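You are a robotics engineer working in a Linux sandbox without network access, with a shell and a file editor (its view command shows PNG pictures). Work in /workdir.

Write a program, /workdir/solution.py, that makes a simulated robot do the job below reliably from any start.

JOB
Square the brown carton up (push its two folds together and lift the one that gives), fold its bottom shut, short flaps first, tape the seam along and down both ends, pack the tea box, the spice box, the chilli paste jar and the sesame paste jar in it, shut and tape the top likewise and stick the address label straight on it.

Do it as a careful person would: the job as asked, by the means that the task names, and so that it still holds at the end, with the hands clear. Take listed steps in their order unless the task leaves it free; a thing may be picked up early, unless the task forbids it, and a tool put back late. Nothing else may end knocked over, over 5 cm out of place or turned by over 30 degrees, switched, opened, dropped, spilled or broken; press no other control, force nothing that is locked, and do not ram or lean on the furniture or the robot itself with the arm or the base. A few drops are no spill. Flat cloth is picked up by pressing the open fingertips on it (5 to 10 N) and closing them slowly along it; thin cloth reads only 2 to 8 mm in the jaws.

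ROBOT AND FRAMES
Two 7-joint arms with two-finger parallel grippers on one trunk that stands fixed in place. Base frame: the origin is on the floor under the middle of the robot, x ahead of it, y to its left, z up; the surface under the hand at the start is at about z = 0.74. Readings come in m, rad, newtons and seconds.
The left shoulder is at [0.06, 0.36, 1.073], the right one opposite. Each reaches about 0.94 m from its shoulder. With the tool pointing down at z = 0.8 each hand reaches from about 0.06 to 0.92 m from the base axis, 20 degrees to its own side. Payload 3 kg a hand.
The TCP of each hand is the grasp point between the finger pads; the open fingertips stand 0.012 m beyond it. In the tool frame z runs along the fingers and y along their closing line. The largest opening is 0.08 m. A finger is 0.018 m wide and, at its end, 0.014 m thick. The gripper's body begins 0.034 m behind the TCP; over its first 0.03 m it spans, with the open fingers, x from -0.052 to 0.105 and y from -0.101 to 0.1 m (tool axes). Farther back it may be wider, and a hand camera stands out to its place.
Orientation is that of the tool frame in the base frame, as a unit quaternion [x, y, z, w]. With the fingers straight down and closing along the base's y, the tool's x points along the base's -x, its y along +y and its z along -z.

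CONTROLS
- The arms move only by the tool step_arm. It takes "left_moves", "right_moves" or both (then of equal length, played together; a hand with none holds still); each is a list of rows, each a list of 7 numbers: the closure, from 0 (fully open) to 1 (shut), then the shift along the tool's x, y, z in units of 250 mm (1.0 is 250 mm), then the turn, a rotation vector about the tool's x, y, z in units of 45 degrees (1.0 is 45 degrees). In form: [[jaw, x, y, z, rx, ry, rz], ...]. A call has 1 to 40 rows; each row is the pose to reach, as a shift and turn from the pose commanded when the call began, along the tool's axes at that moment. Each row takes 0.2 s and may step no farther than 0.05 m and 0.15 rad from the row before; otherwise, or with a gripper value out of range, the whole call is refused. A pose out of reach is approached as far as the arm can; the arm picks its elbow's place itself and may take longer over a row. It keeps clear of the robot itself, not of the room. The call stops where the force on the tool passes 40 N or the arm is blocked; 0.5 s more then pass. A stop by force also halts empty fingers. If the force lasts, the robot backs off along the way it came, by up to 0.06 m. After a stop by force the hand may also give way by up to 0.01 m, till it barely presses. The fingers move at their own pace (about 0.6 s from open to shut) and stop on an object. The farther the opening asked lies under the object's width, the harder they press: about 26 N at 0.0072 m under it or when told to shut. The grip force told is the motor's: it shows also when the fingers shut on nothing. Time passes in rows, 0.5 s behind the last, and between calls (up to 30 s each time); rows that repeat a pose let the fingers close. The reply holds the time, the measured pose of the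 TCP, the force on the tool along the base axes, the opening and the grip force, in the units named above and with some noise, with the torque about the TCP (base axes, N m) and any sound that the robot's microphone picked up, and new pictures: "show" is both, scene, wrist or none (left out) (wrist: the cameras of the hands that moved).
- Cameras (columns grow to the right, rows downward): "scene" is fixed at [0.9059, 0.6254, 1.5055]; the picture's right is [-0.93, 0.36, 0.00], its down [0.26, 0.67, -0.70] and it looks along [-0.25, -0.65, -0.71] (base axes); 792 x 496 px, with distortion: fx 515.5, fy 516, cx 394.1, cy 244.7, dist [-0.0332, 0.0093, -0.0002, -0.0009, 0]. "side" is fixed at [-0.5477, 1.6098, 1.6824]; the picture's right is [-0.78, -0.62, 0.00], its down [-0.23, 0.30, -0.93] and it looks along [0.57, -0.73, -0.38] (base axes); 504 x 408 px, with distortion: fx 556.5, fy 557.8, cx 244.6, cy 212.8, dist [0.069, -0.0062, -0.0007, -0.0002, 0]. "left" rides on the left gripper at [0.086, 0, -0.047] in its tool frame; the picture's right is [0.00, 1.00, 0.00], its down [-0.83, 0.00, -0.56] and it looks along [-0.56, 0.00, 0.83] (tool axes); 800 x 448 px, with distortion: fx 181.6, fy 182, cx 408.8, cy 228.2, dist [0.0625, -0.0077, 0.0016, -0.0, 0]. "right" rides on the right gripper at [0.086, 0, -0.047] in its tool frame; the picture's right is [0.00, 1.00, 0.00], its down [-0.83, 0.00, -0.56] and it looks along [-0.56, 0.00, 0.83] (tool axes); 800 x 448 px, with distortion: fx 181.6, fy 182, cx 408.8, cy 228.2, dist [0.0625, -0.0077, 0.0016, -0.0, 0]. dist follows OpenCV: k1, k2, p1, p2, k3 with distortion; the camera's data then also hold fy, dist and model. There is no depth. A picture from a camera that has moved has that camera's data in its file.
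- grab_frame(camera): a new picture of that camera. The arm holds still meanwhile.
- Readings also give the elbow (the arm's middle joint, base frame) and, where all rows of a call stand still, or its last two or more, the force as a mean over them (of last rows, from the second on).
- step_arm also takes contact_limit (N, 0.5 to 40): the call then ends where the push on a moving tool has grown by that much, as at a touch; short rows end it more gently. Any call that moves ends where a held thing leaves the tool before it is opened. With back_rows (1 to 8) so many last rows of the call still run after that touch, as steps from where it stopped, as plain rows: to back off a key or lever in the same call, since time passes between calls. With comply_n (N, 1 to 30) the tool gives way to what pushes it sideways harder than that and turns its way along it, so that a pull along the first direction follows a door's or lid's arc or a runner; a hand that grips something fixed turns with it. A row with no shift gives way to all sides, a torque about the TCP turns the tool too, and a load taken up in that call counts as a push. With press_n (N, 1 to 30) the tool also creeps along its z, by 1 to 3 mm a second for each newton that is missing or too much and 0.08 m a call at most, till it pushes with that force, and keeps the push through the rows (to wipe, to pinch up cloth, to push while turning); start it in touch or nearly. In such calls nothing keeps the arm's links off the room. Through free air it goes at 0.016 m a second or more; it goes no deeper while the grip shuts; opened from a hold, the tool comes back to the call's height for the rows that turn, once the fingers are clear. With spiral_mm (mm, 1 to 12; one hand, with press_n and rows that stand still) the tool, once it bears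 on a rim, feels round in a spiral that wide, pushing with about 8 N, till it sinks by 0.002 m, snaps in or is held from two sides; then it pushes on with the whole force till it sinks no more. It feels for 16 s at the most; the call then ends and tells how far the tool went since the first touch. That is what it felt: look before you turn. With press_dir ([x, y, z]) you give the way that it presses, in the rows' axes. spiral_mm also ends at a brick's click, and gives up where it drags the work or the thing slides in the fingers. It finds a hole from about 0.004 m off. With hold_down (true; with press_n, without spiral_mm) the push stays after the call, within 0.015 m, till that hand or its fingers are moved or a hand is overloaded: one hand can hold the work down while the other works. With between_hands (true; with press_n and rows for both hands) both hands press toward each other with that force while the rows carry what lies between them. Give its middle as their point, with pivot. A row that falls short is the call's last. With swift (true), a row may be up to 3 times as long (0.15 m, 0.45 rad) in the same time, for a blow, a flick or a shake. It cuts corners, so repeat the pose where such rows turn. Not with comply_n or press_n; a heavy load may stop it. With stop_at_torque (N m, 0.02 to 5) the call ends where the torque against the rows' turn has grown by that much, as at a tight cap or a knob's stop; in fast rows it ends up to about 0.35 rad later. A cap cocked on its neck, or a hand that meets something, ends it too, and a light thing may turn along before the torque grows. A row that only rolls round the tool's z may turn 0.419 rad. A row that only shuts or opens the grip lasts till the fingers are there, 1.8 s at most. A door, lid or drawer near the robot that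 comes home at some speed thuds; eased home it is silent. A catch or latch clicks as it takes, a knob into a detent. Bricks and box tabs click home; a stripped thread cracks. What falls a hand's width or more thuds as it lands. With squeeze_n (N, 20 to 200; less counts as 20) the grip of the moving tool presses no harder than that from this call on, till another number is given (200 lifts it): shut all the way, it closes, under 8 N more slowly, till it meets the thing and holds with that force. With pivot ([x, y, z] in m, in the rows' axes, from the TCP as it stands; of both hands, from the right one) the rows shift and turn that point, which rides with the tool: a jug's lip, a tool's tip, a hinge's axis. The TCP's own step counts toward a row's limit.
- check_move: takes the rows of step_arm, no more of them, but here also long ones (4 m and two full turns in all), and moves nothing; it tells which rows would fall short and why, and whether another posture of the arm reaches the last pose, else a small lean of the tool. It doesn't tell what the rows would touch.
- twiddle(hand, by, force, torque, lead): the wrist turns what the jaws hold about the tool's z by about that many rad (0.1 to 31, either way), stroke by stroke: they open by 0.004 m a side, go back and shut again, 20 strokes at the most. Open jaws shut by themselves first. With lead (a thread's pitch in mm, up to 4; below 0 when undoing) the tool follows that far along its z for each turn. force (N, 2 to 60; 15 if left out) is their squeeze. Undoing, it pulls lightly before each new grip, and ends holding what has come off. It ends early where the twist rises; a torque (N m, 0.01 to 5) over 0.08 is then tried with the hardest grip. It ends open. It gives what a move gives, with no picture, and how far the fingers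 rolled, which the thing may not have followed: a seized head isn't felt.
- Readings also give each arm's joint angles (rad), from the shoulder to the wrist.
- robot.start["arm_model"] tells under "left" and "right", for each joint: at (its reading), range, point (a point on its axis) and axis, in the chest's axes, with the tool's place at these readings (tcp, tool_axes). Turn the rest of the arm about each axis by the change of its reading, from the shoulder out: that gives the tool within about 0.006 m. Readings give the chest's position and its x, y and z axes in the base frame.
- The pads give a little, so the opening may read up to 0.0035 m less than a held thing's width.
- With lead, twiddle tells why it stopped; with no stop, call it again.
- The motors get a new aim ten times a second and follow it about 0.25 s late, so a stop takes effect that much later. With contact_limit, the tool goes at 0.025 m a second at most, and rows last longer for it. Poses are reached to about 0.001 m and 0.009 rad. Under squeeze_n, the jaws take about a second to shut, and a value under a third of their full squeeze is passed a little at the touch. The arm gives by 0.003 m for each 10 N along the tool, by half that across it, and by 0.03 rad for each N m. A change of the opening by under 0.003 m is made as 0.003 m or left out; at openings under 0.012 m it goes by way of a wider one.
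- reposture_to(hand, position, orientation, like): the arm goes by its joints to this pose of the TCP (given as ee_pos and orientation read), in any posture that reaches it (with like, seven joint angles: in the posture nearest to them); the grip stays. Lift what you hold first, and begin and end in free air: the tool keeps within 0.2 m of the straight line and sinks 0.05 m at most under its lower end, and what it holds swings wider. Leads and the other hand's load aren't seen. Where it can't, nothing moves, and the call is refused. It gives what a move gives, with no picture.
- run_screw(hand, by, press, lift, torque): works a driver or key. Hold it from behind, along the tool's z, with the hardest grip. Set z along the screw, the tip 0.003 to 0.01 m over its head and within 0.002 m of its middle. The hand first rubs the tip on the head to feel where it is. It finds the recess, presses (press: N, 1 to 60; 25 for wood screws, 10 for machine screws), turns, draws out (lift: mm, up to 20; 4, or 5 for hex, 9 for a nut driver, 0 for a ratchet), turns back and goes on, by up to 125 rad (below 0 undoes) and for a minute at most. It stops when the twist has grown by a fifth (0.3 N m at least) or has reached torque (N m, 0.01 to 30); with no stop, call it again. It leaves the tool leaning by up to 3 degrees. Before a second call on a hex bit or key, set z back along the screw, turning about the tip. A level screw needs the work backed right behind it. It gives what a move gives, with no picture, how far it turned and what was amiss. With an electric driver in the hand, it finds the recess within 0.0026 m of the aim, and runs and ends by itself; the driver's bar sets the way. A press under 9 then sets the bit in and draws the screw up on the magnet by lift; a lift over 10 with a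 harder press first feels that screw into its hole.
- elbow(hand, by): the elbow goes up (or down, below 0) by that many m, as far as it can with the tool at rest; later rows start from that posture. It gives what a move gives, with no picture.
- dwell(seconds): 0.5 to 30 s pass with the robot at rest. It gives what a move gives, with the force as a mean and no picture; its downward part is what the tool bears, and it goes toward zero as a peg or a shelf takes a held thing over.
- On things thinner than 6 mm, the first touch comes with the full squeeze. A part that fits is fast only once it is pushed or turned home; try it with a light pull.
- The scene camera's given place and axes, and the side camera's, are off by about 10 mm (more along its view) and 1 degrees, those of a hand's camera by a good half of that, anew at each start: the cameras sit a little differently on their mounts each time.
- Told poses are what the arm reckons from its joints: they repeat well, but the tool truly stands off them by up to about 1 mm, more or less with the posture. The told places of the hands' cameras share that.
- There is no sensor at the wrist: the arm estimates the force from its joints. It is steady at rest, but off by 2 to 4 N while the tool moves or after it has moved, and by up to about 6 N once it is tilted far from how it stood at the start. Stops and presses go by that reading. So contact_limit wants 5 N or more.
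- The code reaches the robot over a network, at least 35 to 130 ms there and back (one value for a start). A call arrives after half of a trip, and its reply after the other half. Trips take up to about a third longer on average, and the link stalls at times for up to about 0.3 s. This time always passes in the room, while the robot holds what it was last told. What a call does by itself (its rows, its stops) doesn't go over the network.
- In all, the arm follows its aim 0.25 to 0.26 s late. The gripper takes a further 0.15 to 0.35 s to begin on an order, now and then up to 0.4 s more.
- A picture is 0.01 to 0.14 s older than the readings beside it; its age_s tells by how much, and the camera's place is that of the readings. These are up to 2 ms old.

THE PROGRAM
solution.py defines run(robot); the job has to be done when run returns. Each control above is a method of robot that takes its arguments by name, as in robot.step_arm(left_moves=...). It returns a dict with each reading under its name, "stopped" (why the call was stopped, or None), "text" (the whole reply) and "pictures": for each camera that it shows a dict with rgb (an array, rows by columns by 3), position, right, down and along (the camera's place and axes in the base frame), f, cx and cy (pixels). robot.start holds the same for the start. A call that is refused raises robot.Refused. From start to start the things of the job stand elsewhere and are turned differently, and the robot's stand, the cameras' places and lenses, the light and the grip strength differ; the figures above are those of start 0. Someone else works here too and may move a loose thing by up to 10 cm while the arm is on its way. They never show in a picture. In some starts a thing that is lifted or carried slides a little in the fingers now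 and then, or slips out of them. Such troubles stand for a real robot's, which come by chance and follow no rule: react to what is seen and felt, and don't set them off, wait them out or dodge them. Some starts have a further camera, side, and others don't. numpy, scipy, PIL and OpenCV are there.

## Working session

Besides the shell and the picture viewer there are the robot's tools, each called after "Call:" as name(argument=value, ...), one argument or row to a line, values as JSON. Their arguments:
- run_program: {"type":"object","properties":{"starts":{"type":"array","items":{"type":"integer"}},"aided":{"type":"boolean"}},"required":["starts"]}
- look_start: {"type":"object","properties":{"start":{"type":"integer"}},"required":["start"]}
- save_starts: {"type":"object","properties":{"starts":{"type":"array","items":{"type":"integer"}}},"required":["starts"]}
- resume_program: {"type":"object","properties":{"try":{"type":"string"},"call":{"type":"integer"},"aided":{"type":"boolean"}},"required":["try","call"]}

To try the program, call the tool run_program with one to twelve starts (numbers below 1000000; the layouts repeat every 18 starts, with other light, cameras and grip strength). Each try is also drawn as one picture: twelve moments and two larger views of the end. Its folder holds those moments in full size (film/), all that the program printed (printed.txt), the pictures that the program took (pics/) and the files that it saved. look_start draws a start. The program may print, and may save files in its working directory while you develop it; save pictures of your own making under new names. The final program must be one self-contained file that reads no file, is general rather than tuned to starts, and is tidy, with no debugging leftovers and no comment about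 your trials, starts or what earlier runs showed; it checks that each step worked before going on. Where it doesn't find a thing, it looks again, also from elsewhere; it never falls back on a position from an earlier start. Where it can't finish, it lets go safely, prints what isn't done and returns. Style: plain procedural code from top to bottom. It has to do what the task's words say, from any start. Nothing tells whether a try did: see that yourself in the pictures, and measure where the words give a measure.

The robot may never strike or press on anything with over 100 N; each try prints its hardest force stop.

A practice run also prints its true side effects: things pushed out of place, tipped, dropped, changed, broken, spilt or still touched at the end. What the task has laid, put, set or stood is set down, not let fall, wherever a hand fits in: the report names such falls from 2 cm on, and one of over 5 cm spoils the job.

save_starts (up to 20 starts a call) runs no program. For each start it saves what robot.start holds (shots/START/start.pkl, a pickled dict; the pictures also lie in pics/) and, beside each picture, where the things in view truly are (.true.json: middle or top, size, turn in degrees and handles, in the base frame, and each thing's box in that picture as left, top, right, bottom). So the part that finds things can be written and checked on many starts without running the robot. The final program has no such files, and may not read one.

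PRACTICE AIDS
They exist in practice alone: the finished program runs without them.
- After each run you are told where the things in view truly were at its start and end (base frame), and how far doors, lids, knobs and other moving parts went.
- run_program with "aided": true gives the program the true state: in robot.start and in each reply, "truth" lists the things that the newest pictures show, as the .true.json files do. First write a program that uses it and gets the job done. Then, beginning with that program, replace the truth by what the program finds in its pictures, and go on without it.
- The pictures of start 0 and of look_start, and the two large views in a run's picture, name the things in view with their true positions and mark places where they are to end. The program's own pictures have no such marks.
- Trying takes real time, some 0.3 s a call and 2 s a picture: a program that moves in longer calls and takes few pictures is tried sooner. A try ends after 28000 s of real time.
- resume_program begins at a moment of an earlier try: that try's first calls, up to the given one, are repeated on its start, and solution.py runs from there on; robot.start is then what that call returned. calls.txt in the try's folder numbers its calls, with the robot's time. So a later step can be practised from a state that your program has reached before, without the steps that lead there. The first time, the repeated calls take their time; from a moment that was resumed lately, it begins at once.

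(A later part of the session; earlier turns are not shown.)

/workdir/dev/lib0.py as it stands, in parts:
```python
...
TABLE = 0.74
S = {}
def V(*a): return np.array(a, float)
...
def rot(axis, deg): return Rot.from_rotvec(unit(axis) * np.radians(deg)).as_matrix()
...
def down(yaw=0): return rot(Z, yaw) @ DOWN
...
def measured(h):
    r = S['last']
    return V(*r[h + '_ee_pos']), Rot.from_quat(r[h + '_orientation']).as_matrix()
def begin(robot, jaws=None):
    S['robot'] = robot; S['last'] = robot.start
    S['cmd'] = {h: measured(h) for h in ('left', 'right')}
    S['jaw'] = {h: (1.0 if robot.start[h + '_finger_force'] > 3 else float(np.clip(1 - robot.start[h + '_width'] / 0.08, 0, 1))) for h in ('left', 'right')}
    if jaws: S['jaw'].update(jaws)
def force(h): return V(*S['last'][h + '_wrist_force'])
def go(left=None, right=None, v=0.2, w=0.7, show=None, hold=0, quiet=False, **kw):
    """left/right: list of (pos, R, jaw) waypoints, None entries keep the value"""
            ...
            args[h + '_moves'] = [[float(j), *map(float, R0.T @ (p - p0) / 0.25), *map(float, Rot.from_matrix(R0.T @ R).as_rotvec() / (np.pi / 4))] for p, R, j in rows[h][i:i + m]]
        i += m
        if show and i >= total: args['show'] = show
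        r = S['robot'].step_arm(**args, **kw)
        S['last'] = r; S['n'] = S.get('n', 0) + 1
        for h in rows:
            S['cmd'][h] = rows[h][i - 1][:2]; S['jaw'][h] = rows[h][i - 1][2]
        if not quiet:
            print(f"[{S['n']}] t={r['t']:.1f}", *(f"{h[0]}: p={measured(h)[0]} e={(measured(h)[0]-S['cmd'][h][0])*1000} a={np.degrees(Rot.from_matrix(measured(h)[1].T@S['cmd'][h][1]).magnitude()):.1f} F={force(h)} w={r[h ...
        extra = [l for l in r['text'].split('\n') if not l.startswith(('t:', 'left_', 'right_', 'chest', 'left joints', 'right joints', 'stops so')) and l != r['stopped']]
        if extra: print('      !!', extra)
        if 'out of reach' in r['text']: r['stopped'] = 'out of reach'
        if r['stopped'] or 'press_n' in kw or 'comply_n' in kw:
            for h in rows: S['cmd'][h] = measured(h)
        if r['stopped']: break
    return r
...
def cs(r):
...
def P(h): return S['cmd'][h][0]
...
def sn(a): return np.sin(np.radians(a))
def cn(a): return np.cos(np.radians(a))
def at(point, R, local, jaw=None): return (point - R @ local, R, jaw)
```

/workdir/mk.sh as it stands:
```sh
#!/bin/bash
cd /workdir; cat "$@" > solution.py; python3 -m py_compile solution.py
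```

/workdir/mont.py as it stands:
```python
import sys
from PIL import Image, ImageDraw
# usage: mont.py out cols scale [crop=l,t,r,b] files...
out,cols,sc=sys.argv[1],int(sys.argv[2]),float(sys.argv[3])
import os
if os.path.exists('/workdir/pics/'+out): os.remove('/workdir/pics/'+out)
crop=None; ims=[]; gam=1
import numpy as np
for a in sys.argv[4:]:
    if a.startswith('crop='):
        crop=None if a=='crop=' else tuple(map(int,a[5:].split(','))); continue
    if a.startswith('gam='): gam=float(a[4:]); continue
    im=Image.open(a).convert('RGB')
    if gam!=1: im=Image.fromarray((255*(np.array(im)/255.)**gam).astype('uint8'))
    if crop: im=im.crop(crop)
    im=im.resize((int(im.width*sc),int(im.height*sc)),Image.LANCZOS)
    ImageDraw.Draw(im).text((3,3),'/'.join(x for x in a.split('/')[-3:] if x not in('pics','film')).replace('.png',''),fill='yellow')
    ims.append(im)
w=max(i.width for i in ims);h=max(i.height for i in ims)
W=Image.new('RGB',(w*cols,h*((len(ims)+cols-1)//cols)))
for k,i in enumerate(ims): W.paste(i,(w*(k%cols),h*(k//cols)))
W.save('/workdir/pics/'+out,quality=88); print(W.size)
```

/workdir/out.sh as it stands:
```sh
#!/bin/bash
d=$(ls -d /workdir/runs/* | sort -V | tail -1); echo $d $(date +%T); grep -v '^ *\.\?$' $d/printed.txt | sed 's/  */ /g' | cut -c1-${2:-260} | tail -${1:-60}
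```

```bash
cd /workdir && ./out.sh
```

```text
/workdir/runs/010_start8 06:11:47
[1] t=69.2 l: p=[0.5876 0.1952 0.7536] e=[-0.9587 5.2851 -0.3695] a=0.7 F=[-3.4 14.5 2.6] w=0.08 r: p=[ 0.6231 -0.1841 0.7579] e=[ 2.3807 -6.4178 0.7547] a=0.8 F=[ 3.2 -14.7 -1.5] w=0.08 
[2] t=71.6 l: p=[0.5872 0.1965 0.7538] e=[-1.1346 4.0234 -0.1695] a=0.7 F=[-2.8 10.3 2.2] w=0.08 r: p=[ 0.6218 -0.1653 0.825 ] e=[ 2.6012 -4.9963 2.2314] a=1.0 F=[ 4. -11.7 1. ] w=0.08 
 C[0.602, 0.081, 0.742] y-88.0 t0 I[0.557, 0.079, 0.818] fbf=0 bbf=0 lbf=2 rtf=-0 ltf=0 btf=0 ftf=0 bw=150 lw=30
[3] t=74.2 l: p=[0.5866 0.2005 0.7549] e=[-1.1815 1.7025 -1.3476] a=0.3 F=[-0.6 5.9 -2.4] w=0.08 r: p=[ 0.6169 -0.1069 0.8827] e=[ 2.6388 -3.0336 3.7001] a=1.1 F=[ 1.4 -5.6 4.8] w=0.08 
 C[0.601, 0.081, 0.744] y-88.0 t1 I[0.556, 0.078, 0.82] fbf=-0 bbf=0 lbf=4 rtf=-0 ltf=0 btf=0 ftf=0 bw=117 lw=63
[4] t=76.2 l: p=[0.5869 0.2033 0.7565] e=[-0.5918 1.1907 -1.0021] a=0.1 F=[-0.3 3. -0.1] w=0.08 r: p=[ 0.6123 -0.0577 0.8998] e=[ 2.234 -1.7846 4.5184] a=1.0 F=[ 2.6 -3.2 6.3] w=0.08 
 C[0.6, 0.08, 0.746] y-89.0 t2 I[0.555, 0.077, 0.822] rbf=-0 fbf=0 bbf=0 lbf=3 rtf=-0 ltf=0 btf=1 lw=84 bw=96
[5] t=77.8 l: p=[0.5857 0.2171 0.7578] e=[-0.5092 0.3304 -0.5021] a=0.3 F=[-0.7 4.4 -2.3] w=0.08 r: p=[ 0.6094 -0.0269 0.9015] e=[ 2.0128 -1.6033 4.3229] a=0.6 F=[ 3.9 -4.5 5.9] w=0.08 
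 C[0.598, 0.08, 0.746] y-89.0 t2 I[0.553, 0.076, 0.823] rbf=-0 bbf=0 lbf=1 rtf=-0 ltf=0 btf=1 bw=84 lw=96 rw=96
[6] t=79.7 l: p=[0.5839 0.2416 0.7574] e=[-0.1535 0.1912 -0.9021] a=0.1 F=[ 1.3 1.1 -2. ] w=0.08 r: p=[0.6054 0.0153 0.8941] e=[ 1.5816 -0.1951 3.2435] a=0.2 F=[ 1.3 -0.4 4. ] w=0.08 
 I[0.549, 0.078, 0.819] lw=111 rbf=-0 bbf=0 lbf=1 fbf=1 rtf=0 ltf=0 btf=0 rw=111 bw=69
[7] t=81.3 l: p=[0.5815 0.2704 0.7581] e=[-0.0006 -0.189 -0.2021] a=0.2 F=[ 1.6 0. -1.3] w=0.08 r: p=[0.6017 0.045 0.8804] e=[0.3806 0.9406 1.6721] a=0.5 F=[0.9 1.8 3.4] w=0.08 
 C[0.59, 0.08, 0.742] y-88.0 t0 I[0.545, 0.078, 0.819] rbf=-0 bbf=0 lbf=1 rtf=0 ltf=0 btf=0 lw=123 rw=123 bw=57
[8] t=83.7 l: p=[0.5744 0.345 0.7581] e=[-0.6184 0.319 -0.2021] a=0.3 F=[ 2.2 -1.5 0.3] w=0.08 r: p=[0.6002 0.0754 0.8613] e=[ 1.7016 -0.9035 8.1663] a=0.9 F=[-2. -5.9 13.9] w=0.08 
 C[0.589, 0.085, 0.742] y-88.0 t0 I[0.544, 0.084, 0.818] rbf=-0 lbf=1 ltf=0 btf=0 ftf=0 rtf=1 rw=135 lw=135 bw=45
[9] t=88.9 l: p=[0.5745 0.3449 0.7581] e=[-0.5184 0.219 -0.2021] a=0.2 F=[ 1.8 -0.5 0.1] w=0.08 r: p=[ 0.6195 -0.1677 1.04 ] e=[-0.2889 -0.6513 0. ] a=0.2 F=[-0.8 0.5 -1.6] w=0.08 
 C[0.588, 0.101, 0.742] y-87.0 t0 I[0.543, 0.098, 0.818] rbf=-0 lbf=1 fbf=1 ltf=0 ftf=0 rtf=1 bw=100 lw=80 rw=80
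[10] t=90.9 l: p=[0.5743 0.3448 1.0077] e=[-0.7184 0.119 -0.6021] a=0.3 F=[ 1.5 -0.5 -1. ] w=0.08 
 C[0.588, 0.101, 0.742] y-87.0 t0 I[0.543, 0.098, 0.818] rbf=-0 bbf=0 lbf=1 ltf=0 btf=0 rtf=1 bw=100 lw=80 rw=80
```

```bash
cd /workdir && cat >> dev/lib0.py <<'E'
def qs():
    print('      q', *(np.round(S['last'][h + '_joint angles'], 2) for h in ('left', 'right')))
E
cat > dev/tail.py <<'E'

_run = run
def run(robot):
    import traceback, io, contextlib
    buf = io.StringIO()
    with contextlib.redirect_stdout(buf):
        try: _run(robot)
        except Exception: print(traceback.format_exc())
    open('log.txt', 'w').write(buf.getvalue())
E
cat > out.sh <<'E'
#!/bin/bash
d=$(ls -d /workdir/runs/* | sort -V | tail -1); echo $d $(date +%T) calls: $(wc -l < $d/calls.txt); cat $(find $d -name log.txt) $d/printed.txt | grep -v '^ *\.\?$' | sed 's/  */ /g' | cut -c1-${2:-260} | tail -${1:-60}
E
python3 - <<'E'
s=open('/workdir/dev/lib0.py').read()
a=s.index('            print(f"[{S[\'n\']}]'); b=s.index('\n',a)
s=s[:a]+'''            print(f"[{S['n']}]", *(f"{h[0]}: {np.round(measured(h)[0]*1000).astype(int)} e{np.round((measured(h)[0]-S['cmd'][h][0])*1000).astype(int)} a{np.degrees(Rot.from_matrix(measured(h)[1].T@S['cmd'][h][1]).magnitude()):.0f} F{np.round(force(h)).astype(int)} w{r[h+'_width']*1000:.0f}" for h in rows), (r['stopped'] or '')[:70], r.get('sound', ''))'''+s[b:]
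open('/workdir/dev/lib0.py','w').write(s)
E
cat > dev/e3.py <<'E'
def run(robot):
    begin(robot)
    c = V(0.588, 0.101, TABLE + .078); F = rot(Z, 3)
    def hands(c, M, gap):
        return dict(left=(c + M @ V(0, gap, .03), M @ rot(X, -90) @ down(0), .45), right=(c + M @ V(0, -gap, .03), M @ rot(X, 90) @ down(0), .45))
    def seq(l): return {h: [x[h] for x in l] for h in ('left', 'right')}
    go(**hands(c + V(0,0,.15), F, .16)); qs()
    cs(go(**hands(c, F, .16), v=.1, show='both')); qs()
    cs(go(**hands(c, F, .1085 + .0123 - .003), v=.04, show='scene'))
    c2 = V(.6, .08, TABLE + .127)
    cs(go(**seq([hands(c + V(0,0,.085), F, .118), hands(c2 + V(0,0,.035), rot(Y, 90), .118)]), v=.1, w=.5, show='scene')); qs()
    cs(go(**hands(c2, rot(Y, 90), .118), v=.04, show='scene'))
    cs(go(**seq([hands(c2, rot(Y, 90), .17), hands(c2 + V(0,0,.15), rot(Y, 90), .17)]), v=.1, show='both'))
E
./mk.sh dev/lib0.py dev/e3.py dev/tail.py; wc -l runs/010*/calls.txt
```

```text
31 runs/010_start8/calls.txt
```

Call:
resume_program(
  try="010_start8",
  call=31,
  aided=true,
)

```text
start 8: the program ran to its end; ended at 108 s after 6 calls; force stops 0; side effects: none; picture: runs/011_start8/film.png
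truly, at the start (base frame, m): brown carton middle [0.624, -0.103, 0.742], turned -83.0 degrees; tea box middle [0.631, 0.087, 0.777], turned 116.0 degrees; brown carton inside top [0.579, -0.108, 0.818], turned -83.0 degrees; spice box middle [0.519, 0.193, 0.775], turned 60.0 degrees; chilli paste jar middle [0.805, 0.118, 0.777], turned 128.0 degrees; sesame paste jar middle [0.616, 0.181, 0.773], turned 35.0 degrees; address label middle [0.892, -0.435, 0.815], turned -74.0 degrees; brown carton back bottom flap middle [0.553, -0.262, 0.751], turned to 0.0 degrees (shut 90.0, open 0.0); brown carton back wall middle [0.641, -0.252, 0.751], turned to 178.0 degrees (shut 90.0, open 0.0); brown carton front bottom flap middle [0.535, -0.113, 0.742], turned to 0.0 degrees (shut 90.0, open 0.0); brown carton back top flap middle [0.729, -0.241, 0.751], turned to 0.0 degrees (shut 90.0, open 0.0); brown carton left bottom flap middle [0.536, -0.083, 0.748], turned to 0.0 degrees (shut 90.0, open 0.0); brown carton left wall middle [0.62, -0.073, 0.748], turned to 2.0 degrees (shut 90.0, open 0.0); red tape gun middle [0.678, -0.526, 0.769], turned -5.0 degrees; brown carton front top flap middle [0.712, -0.093, 0.742], turned to 0.0 degrees (shut 90.0, open 0.0); brown carton left top flap middle [0.705, -0.063, 0.748], turned to 0.0 degrees (shut 90.0, open 0.0)
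truly, at the end (base frame, m): brown carton middle [0.523, 0.08, 0.866], turned -89.0 degrees; tea box middle [0.602, 0.552, 0.777], turned 179.0 degrees; brown carton inside top [0.6, 0.081, 0.911], turned -89.0 degrees; chilli paste jar middle [0.802, 0.598, 0.777], turned 133.0 degrees; sesame paste jar middle [0.7, 0.549, 0.773], turned 35.0 degrees; address label middle [0.892, -0.435, 0.815], turned -74.0 degrees; brown carton right bottom flap middle [0.601, -0.027, 0.951], turned to -0.0 degrees (shut 90.0, open 0.0); brown carton left bottom flap middle [0.599, 0.186, 0.951], turned to 1.3 degrees (shut 90.0, open 0.0); brown carton right wall middle [0.601, -0.027, 0.866], turned to 88.8 degrees (shut 90.0, open 0.0); brown carton left wall middle [0.599, 0.186, 0.866], turned to 88.8 degrees (shut 90.0, open 0.0); brown carton back bottom flap middle [0.677, 0.079, 0.955], turned to 0.0 degrees (shut 90.0, open 0.0); brown carton front bottom flap middle [0.524, 0.08, 0.955], turned to 0.6 degrees (shut 90.0, open 0.0); brown carton back wall middle [0.677, 0.079, 0.866], turned to 91.2 degrees (shut 90.0, open 0.0); brown carton right top flap middle [0.601, -0.027, 0.782], turned to 0.6 degrees (shut 90.0, open 0.0); brown carton left top flap middle [0.599, 0.186, 0.782], turned to 0.0 degrees (shut 90.0, open 0.0); brown carton back top flap middle [0.677, 0.079, 0.778], turned to 0.5 degrees (shut 90.0, open 0.0)
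truly, parts that move: brown carton back bottom flap turns from 90 (shut) to 0 (open) degrees: 0 at the start, 0 to 0 on the way, 0 at the end; brown carton back wall turns from 90 (shut) to 0 (open) degrees: 178 at the start, 45 to 178 on the way, 91.2 at the end; brown carton front bottom flap turns from 90 (shut) to 0 (open) degrees: 0 at the start, 0 to 0.6 on the way, 0.6 at the end; brown carton back top flap turns from 90 (shut) to 0 (open) degrees: 0 at the start, 0 to 0.7 on the way, 0.5 at the end; brown carton left bottom flap turns from 90 (shut) to 0 (open) degrees: 0 at the start, 0 to 3.6 on the way, 1.3 at the end; brown carton left wall turns from 90 (shut) to 0 (open) degrees: 2 at the start, 2 to 135 on the way, 88.8 at the end; brown carton front top flap turns from 90 (shut) to 0 (open) degrees: 0 at the start, 0 to 0.4 on the way, 0.4 at the end; brown carton left top flap turns from 90 (shut) to 0 (open) degrees: 0 at the start, 0 to 0 on the way, 0 at the end
```

```bash
cd /workdir && ./out.sh; python3 mont.py a.jpg 3 0.8 $(ls runs/011*/pics/*scene.png | tail -5) $(ls runs/011*/pics/*right.png | tail -1)
```

```text
/workdir/runs/011_start8 06:13:46 calls: 37
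[1] l: [580 261 999] e[1 1 1] a0 F[ 1 0 -2] w44 r: [597 -59 998] e[0 0 0] a0 F[-3 0 -4] w44 
 q [-1.04 0.53 0.88 2.2 1.19 1.35 -0.91] [-0.13 0.45 0.34 2.07 1.59 1.37 -0.93]
[2] l: [581 261 850] e[1 0 2] a0 F[ 2 1 -2] w44 r: [596 -59 848] e[0 0 0] a0 F[-3 0 -5] w44 
 !! ['the left wrist leant on something, up to 19 N']
 C[0.588, 0.101, 0.742] y-87.0 t0 I[0.543, 0.098, 0.818] rbf=-0 bbf=0 lbf=1 fbf=1 ltf=0 btf=0 ftf=0 rtf=1 bw=100 rw=80 lw=80
 q [-0.87 0.89 0.69 2.07 1.05 1.22 -1.08] [-0.07 0.8 0.28 1.92 1.55 1.36 -1.14]
[3] l: [583 223 848] e[1 4 0] a0 F[0 8 0] w44 r: [596 -20 848] e[ 2 -3 1] a0 F[-3 -5 -3] w44 
 !! ['the left wrist leant on something, up to 17 N']
 C[0.589, 0.101, 0.742] y-87.0 t0 I[0.545, 0.098, 0.818] rbf=-0 bbf=0 lbf=1 fbf=1 ltf=0 btf=0 ftf=0 rtf=1 rw=90 lw=90 bw=90
[4] l: [631 202 901] e[ 1 4 -1] a0 F[ 1 7 -2] w44 r: [632 -41 902] e[ 2 -3 0] a0 F[-1 -7 -4] w44 
 C[0.524, 0.08, 0.9] y-89.0 t89 I[0.601, 0.081, 0.946] rbf=-0 bbf=0 lbf=1 fbf=1 ltf=0 btf=0 ftf=0 rtf=1 rw=89 lw=89 bw=91
 q [-0.67 0.81 0.65 1.95 1.17 1.27 0.6 ] [-0.09 0.74 0.34 1.89 1.6 1.29 0.52]
[5] l: [630 201 866] e[ 0 3 -1] a0 F[3 5 0] w44 r: [631 -41 868] e[ 1 -3 1] a0 F[-1 -7 -2] w44 
 C[0.524, 0.08, 0.866] y-89.0 t90 I[0.6, 0.081, 0.911] rbf=-0 bbf=0 lbf=1 fbf=1 ltf=0 btf=0 ftf=0 rtf=1 rw=89 lw=89 bw=91
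[6] l: [ 631 250 1017] e[1 0 0] a0 F[ 2 0 -4] w44 r: [ 631 -90 1016] e[ 1 0 -1] a0 F[-2 0 -4] w44 
 C[0.523, 0.08, 0.866] y-89.0 t90 I[0.6, 0.081, 0.911] rbf=-0 bbf=0 lbf=1 fbf=1 ltf=0 btf=0 rtf=1 rw=89 lw=89 bw=91
(1920, 792)
```

View /workdir/pics/a.jpg

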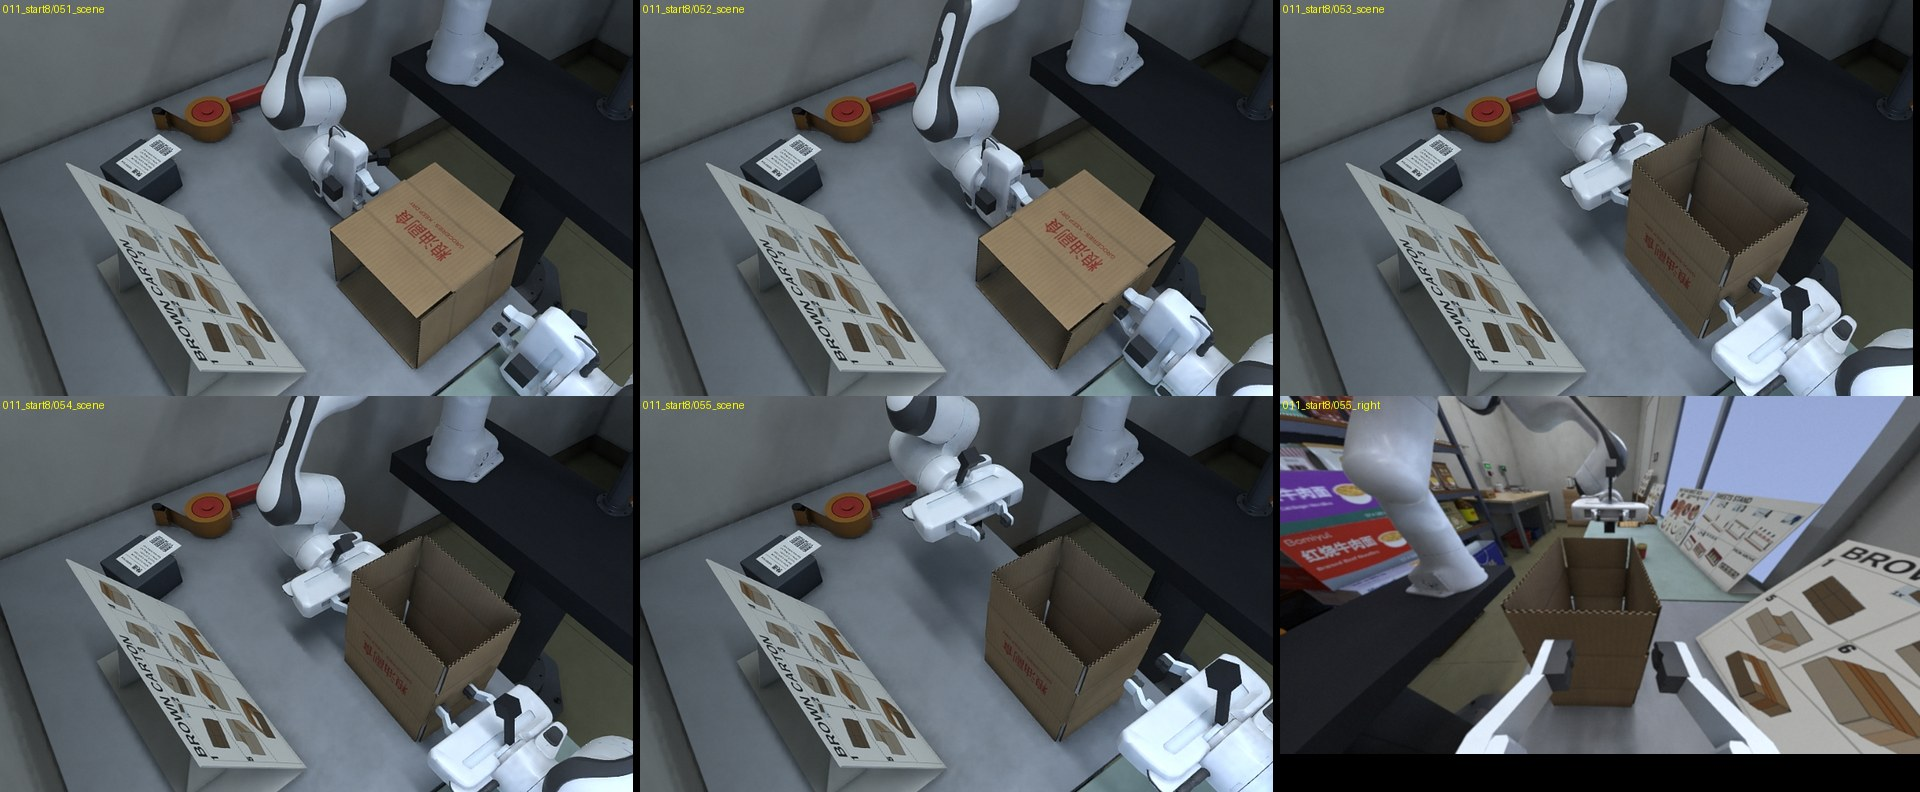

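```bash
cd /workdir && cat >> dev/lib0.py <<'E'
def seq(l): return {h: [x[h] for x in l] for h in l[0]}
def on_flap(hinge, inward, ang, r, R, jaw=1, gap=0, side=1):
    u = inward * sn(ang) + Z * cn(ang); n = side * (-inward * cn(ang) + Z * sn(ang))
    off = .0017 + gap + (.014 + .04 * (1 - jaw)) * abs(n @ R[:, 1]) + .0087 * abs(n @ R[:, 0])
    return at(hinge + r * u + off * n, R, V(0, 0, .0123), jaw)
E
cat > dev/e3.py <<'E'
def run(robot):
    begin(robot)
    c = V(.6, .08, TABLE + .126)
    def sh(a, r=.04, gap=0):
        return dict(left=on_flap(c + V(0,.1065,.047), -Y, a, r, rot(X,-42) @ down(0), gap=gap), right=on_flap(c + V(0,-.1065,.047), Y, a, r, rot(X,42) @ down(0), gap=gap))
    go(**sh(0, .1, .04))
    for A in (45, 100):
        cs(go(**seq([sh(0, gap=.02)] + [sh(a) for a in np.linspace(0, A, 10)]), v=.08, show='scene')); qs()
        cs(go(**seq([sh(a, gap=.01) for a in np.linspace(A, -10, 5)]), v=.1, show='scene'))
    lg = lambda a, gap=0: on_flap(c + V(-.0765,0,.051), X, a, .055, rot(Y,-30) @ down(0), gap=gap)
    go(left=(P('left') + V(0,.1,.2),), right=[(P('right') + V(0,-.05,.15),)])
    go(right=[(lg(0,.02)[0] + V(0,0,.12), lg(0)[1]), lg(0,.02)])
    for A in (10, 20, 40, 60):
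        cs(go(right=lg(A), v=.03, show='scene'))
E
./mk.sh dev/lib0.py dev/e3.py dev/tail.py
```

```text
(no output)
```

Call:
resume_program(
  try="011_start8",
  call=37,
  aided=true,
)

```text
start 8: the program ran to its end; ended at 132 s after 11 calls; force stops 0; side effects: order front bottom is still touched; picture: runs/012_start8/film.png
truly, at the start (base frame, m): brown carton middle [0.624, -0.103, 0.742], turned -83.0 degrees; tea box middle [0.631, 0.087, 0.777], turned 116.0 degrees; brown carton inside top [0.579, -0.108, 0.818], turned -83.0 degrees; spice box middle [0.519, 0.193, 0.775], turned 60.0 degrees; chilli paste jar middle [0.805, 0.118, 0.777], turned 128.0 degrees; sesame paste jar middle [0.616, 0.181, 0.773], turned 35.0 degrees; address label middle [0.892, -0.435, 0.815], turned -74.0 degrees; brown carton back bottom flap middle [0.553, -0.262, 0.751], turned to 0.0 degrees (shut 90.0, open 0.0); brown carton back wall middle [0.641, -0.252, 0.751], turned to 178.0 degrees (shut 90.0, open 0.0); brown carton front bottom flap middle [0.535, -0.113, 0.742], turned to 0.0 degrees (shut 90.0, open 0.0); brown carton back top flap middle [0.729, -0.241, 0.751], turned to 0.0 degrees (shut 90.0, open 0.0); brown carton left bottom flap middle [0.536, -0.083, 0.748], turned to 0.0 degrees (shut 90.0, open 0.0); brown carton left wall middle [0.62, -0.073, 0.748], turned to 2.0 degrees (shut 90.0, open 0.0); red tape gun middle [0.678, -0.526, 0.769], turned -5.0 degrees; brown carton front top flap middle [0.712, -0.093, 0.742], turned to 0.0 degrees (shut 90.0, open 0.0); brown carton left top flap middle [0.705, -0.063, 0.748], turned to 0.0 degrees (shut 90.0, open 0.0)
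truly, at the end (base frame, m): brown carton middle [0.569, 0.083, 0.891], turned -90.0 degrees; tea box middle [0.602, 0.552, 0.777], turned 179.0 degrees; brown carton inside top [0.652, 0.083, 0.922], turned -90.0 degrees; chilli paste jar middle [0.802, 0.598, 0.777], turned 133.0 degrees; sesame paste jar middle [0.7, 0.549, 0.773], turned 35.0 degrees; address label middle [0.892, -0.435, 0.815], turned -74.0 degrees; brown carton front bottom flap middle [0.584, 0.083, 0.978], turned to 0.7 degrees (shut 90.0, open 0.0); brown carton left bottom flap middle [0.655, 0.158, 0.95], turned to 47.3 degrees (shut 90.0, open 0.0); brown carton right bottom flap middle [0.658, 0.0, 0.95], turned to 46.3 degrees (shut 90.0, open 0.0); brown carton front top flap middle [0.554, 0.082, 0.803], turned to 0.6 degrees (shut 90.0, open 0.0); brown carton left wall middle [0.644, 0.186, 0.878], turned to 87.1 degrees (shut 90.0, open 0.0); brown carton right wall middle [0.645, -0.028, 0.878], turned to 87.1 degrees (shut 90.0, open 0.0); brown carton back bottom flap middle [0.735, 0.075, 0.952], turned to 0.0 degrees (shut 90.0, open 0.0); brown carton back wall middle [0.72, 0.075, 0.865], turned to 92.9 degrees (shut 90.0, open 0.0); brown carton left top flap middle [0.63, 0.186, 0.794], turned to 0.0 degrees (shut 90.0, open 0.0); brown carton right top flap middle [0.63, -0.028, 0.794], turned to 0.6 degrees (shut 90.0, open 0.0)
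truly, parts that move: brown carton back bottom flap turns from 90 (shut) to 0 (open) degrees: 0 at the start, 0 to 0 on the way, 0 at the end; brown carton back wall turns from 90 (shut) to 0 (open) degrees: 178 at the start, 90 to 178 on the way, 92.9 at the end; brown carton front bottom flap turns from 90 (shut) to 0 (open) degrees: 0 at the start, 0 to 0.7 on the way, 0.7 at the end; brown carton back top flap turns from 90 (shut) to 0 (open) degrees: 0 at the start, 0 to 0.9 on the way, 0.7 at the end; brown carton left bottom flap turns from 90 (shut) to 0 (open) degrees: 0 at the start, 0 to 95.7 on the way, 47.3 at the end; brown carton left wall turns from 90 (shut) to 0 (open) degrees: 2 at the start, 2 to 90 on the way, 87.1 at the end; brown carton front top flap turns from 90 (shut) to 0 (open) degrees: 0 at the start, 0 to 0.6 on the way, 0.6 at the end; brown carton left top flap turns from 90 (shut) to 0 (open) degrees: 0 at the start, 0 to 0 on the way, 0 at the end
```

```bash
cd /workdir && ./out.sh; python3 mont.py a.jpg 4 1.2 crop=380,100,780,490 gam=0.75 $(ls runs/012*/pics/*scene.png | tail -8)
```

```text
/workdir/runs/012_start8 06:15:24 calls: 48
[1] l: [ 600 248 1022] e[0 1 0] a0 F[2 0 0] w0 r: [ 600 -86 1022] e[0 0 0] a0 F[ 0 2 -3] w0 
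[2] l: [601 170 953] e[1 2 1] a0 F[2 7 0] w0 r: [600 -10 952] e[ 0 -2 0] a0 F[-1 -7 -4] w0 
 C[0.523, 0.078, 0.866] y-89.0 t90 I[0.6, 0.079, 0.911] bbf=0 fbf=1 lbf=42 rbf=44 ltf=0 ftf=0 rtf=1 btf=1 rw=89 lw=89 bw=91
 q [-0.62 0.32 0.84 2.2 0.77 0.73 -0.4 ] [ 0.14 0.37 0.36 2.03 0.96 0.64 -0.3 ]
[3] l: [600 225 957] e[0 0 0] a0 F[ 1 -1 0] w0 r: [599 -64 958] e[-1 1 1] a0 F[-3 1 -2] w0 
 C[0.522, 0.078, 0.866] y-89.0 t90 I[0.599, 0.079, 0.911] bbf=0 fbf=1 lbf=18 rbf=19 ltf=0 ftf=0 rtf=1 btf=1 rw=89 lw=89 bw=91
[4] l: [601 156 930] e[1 2 2] a0 F[2 6 8] w0 r: [600 6 931] e[ 1 -1 3] a0 F[-2 -3 2] w0 
 C[0.524, 0.08, 0.866] y-89.0 t90 I[0.601, 0.08, 0.911] bbf=0 fbf=1 rbf=94 lbf=96 ltf=0 ftf=0 rtf=1 btf=1 lw=88 rw=88 bw=92
 q [-0.55 0.38 0.81 2.19 0.76 0.66 -0.41] [ 0.16 0.43 0.38 2. 0.97 0.59 -0.31]
[5] l: [600 225 957] e[0 0 0] a0 F[ 0 -2 1] w0 r: [599 -65 958] e[-1 0 1] a0 F[ 0 -1 -4] w0 
 C[0.523, 0.08, 0.866] y-89.0 t90 I[0.6, 0.081, 0.911] bbf=0 fbf=1 rbf=46 lbf=47 ltf=0 rtf=1 btf=1 ftf=1 rw=88 lw=88 bw=92
[6] l: [ 600 326 1158] e[0 1 1] a0 F[ 1 -1 0] w0 r: [ 599 -114 1108] e[-1 0 0] a0 F[ 0 -1 -1] w0 
[7] r: [487 81 983] e[-1 1 1] a0 F[ 1 0 -2] w0 
[8] r: [518 80 983] e[-1 0 0] a0 F[ 0 0 -3] w0 
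 C[0.533, 0.081, 0.866] y-89.0 t90 I[0.61, 0.082, 0.911] bbf=0 fbf=1 rbf=46 lbf=47 ltf=0 ftf=1 rtf=1 btf=1 lw=87 rw=87 bw=93
[9] r: [529 80 981] e[0 0 0] a0 F[ 1 -1 -1] w0 
 C[0.544, 0.082, 0.867] y-90.0 t90 I[0.621, 0.083, 0.911] bbf=0 fbf=1 rbf=46 lbf=47 ltf=0 ftf=1 rtf=1 btf=1 lw=87 rw=87 bw=93
[10] r: [548 80 973] e[-1 0 0] a0 F[-1 0 -1] w0 
 C[0.556, 0.082, 0.879] y-90.0 t95 I[0.636, 0.083, 0.917] bbf=0 fbf=1 rbf=46 lbf=47 ltf=0 ftf=1 rtf=1 btf=1 lw=87 rw=87 bw=93
[11] r: [564 80 957] e[0 0 0] a0 F[1 0 0] w0 
 C[0.569, 0.083, 0.891] y-90.0 t100 I[0.652, 0.083, 0.922] bbf=0 fbf=1 rbf=46 lbf=47 ltf=0 ftf=1 rtf=1 btf=1 lw=87 rw=87 bw=93
(1920, 936)
```

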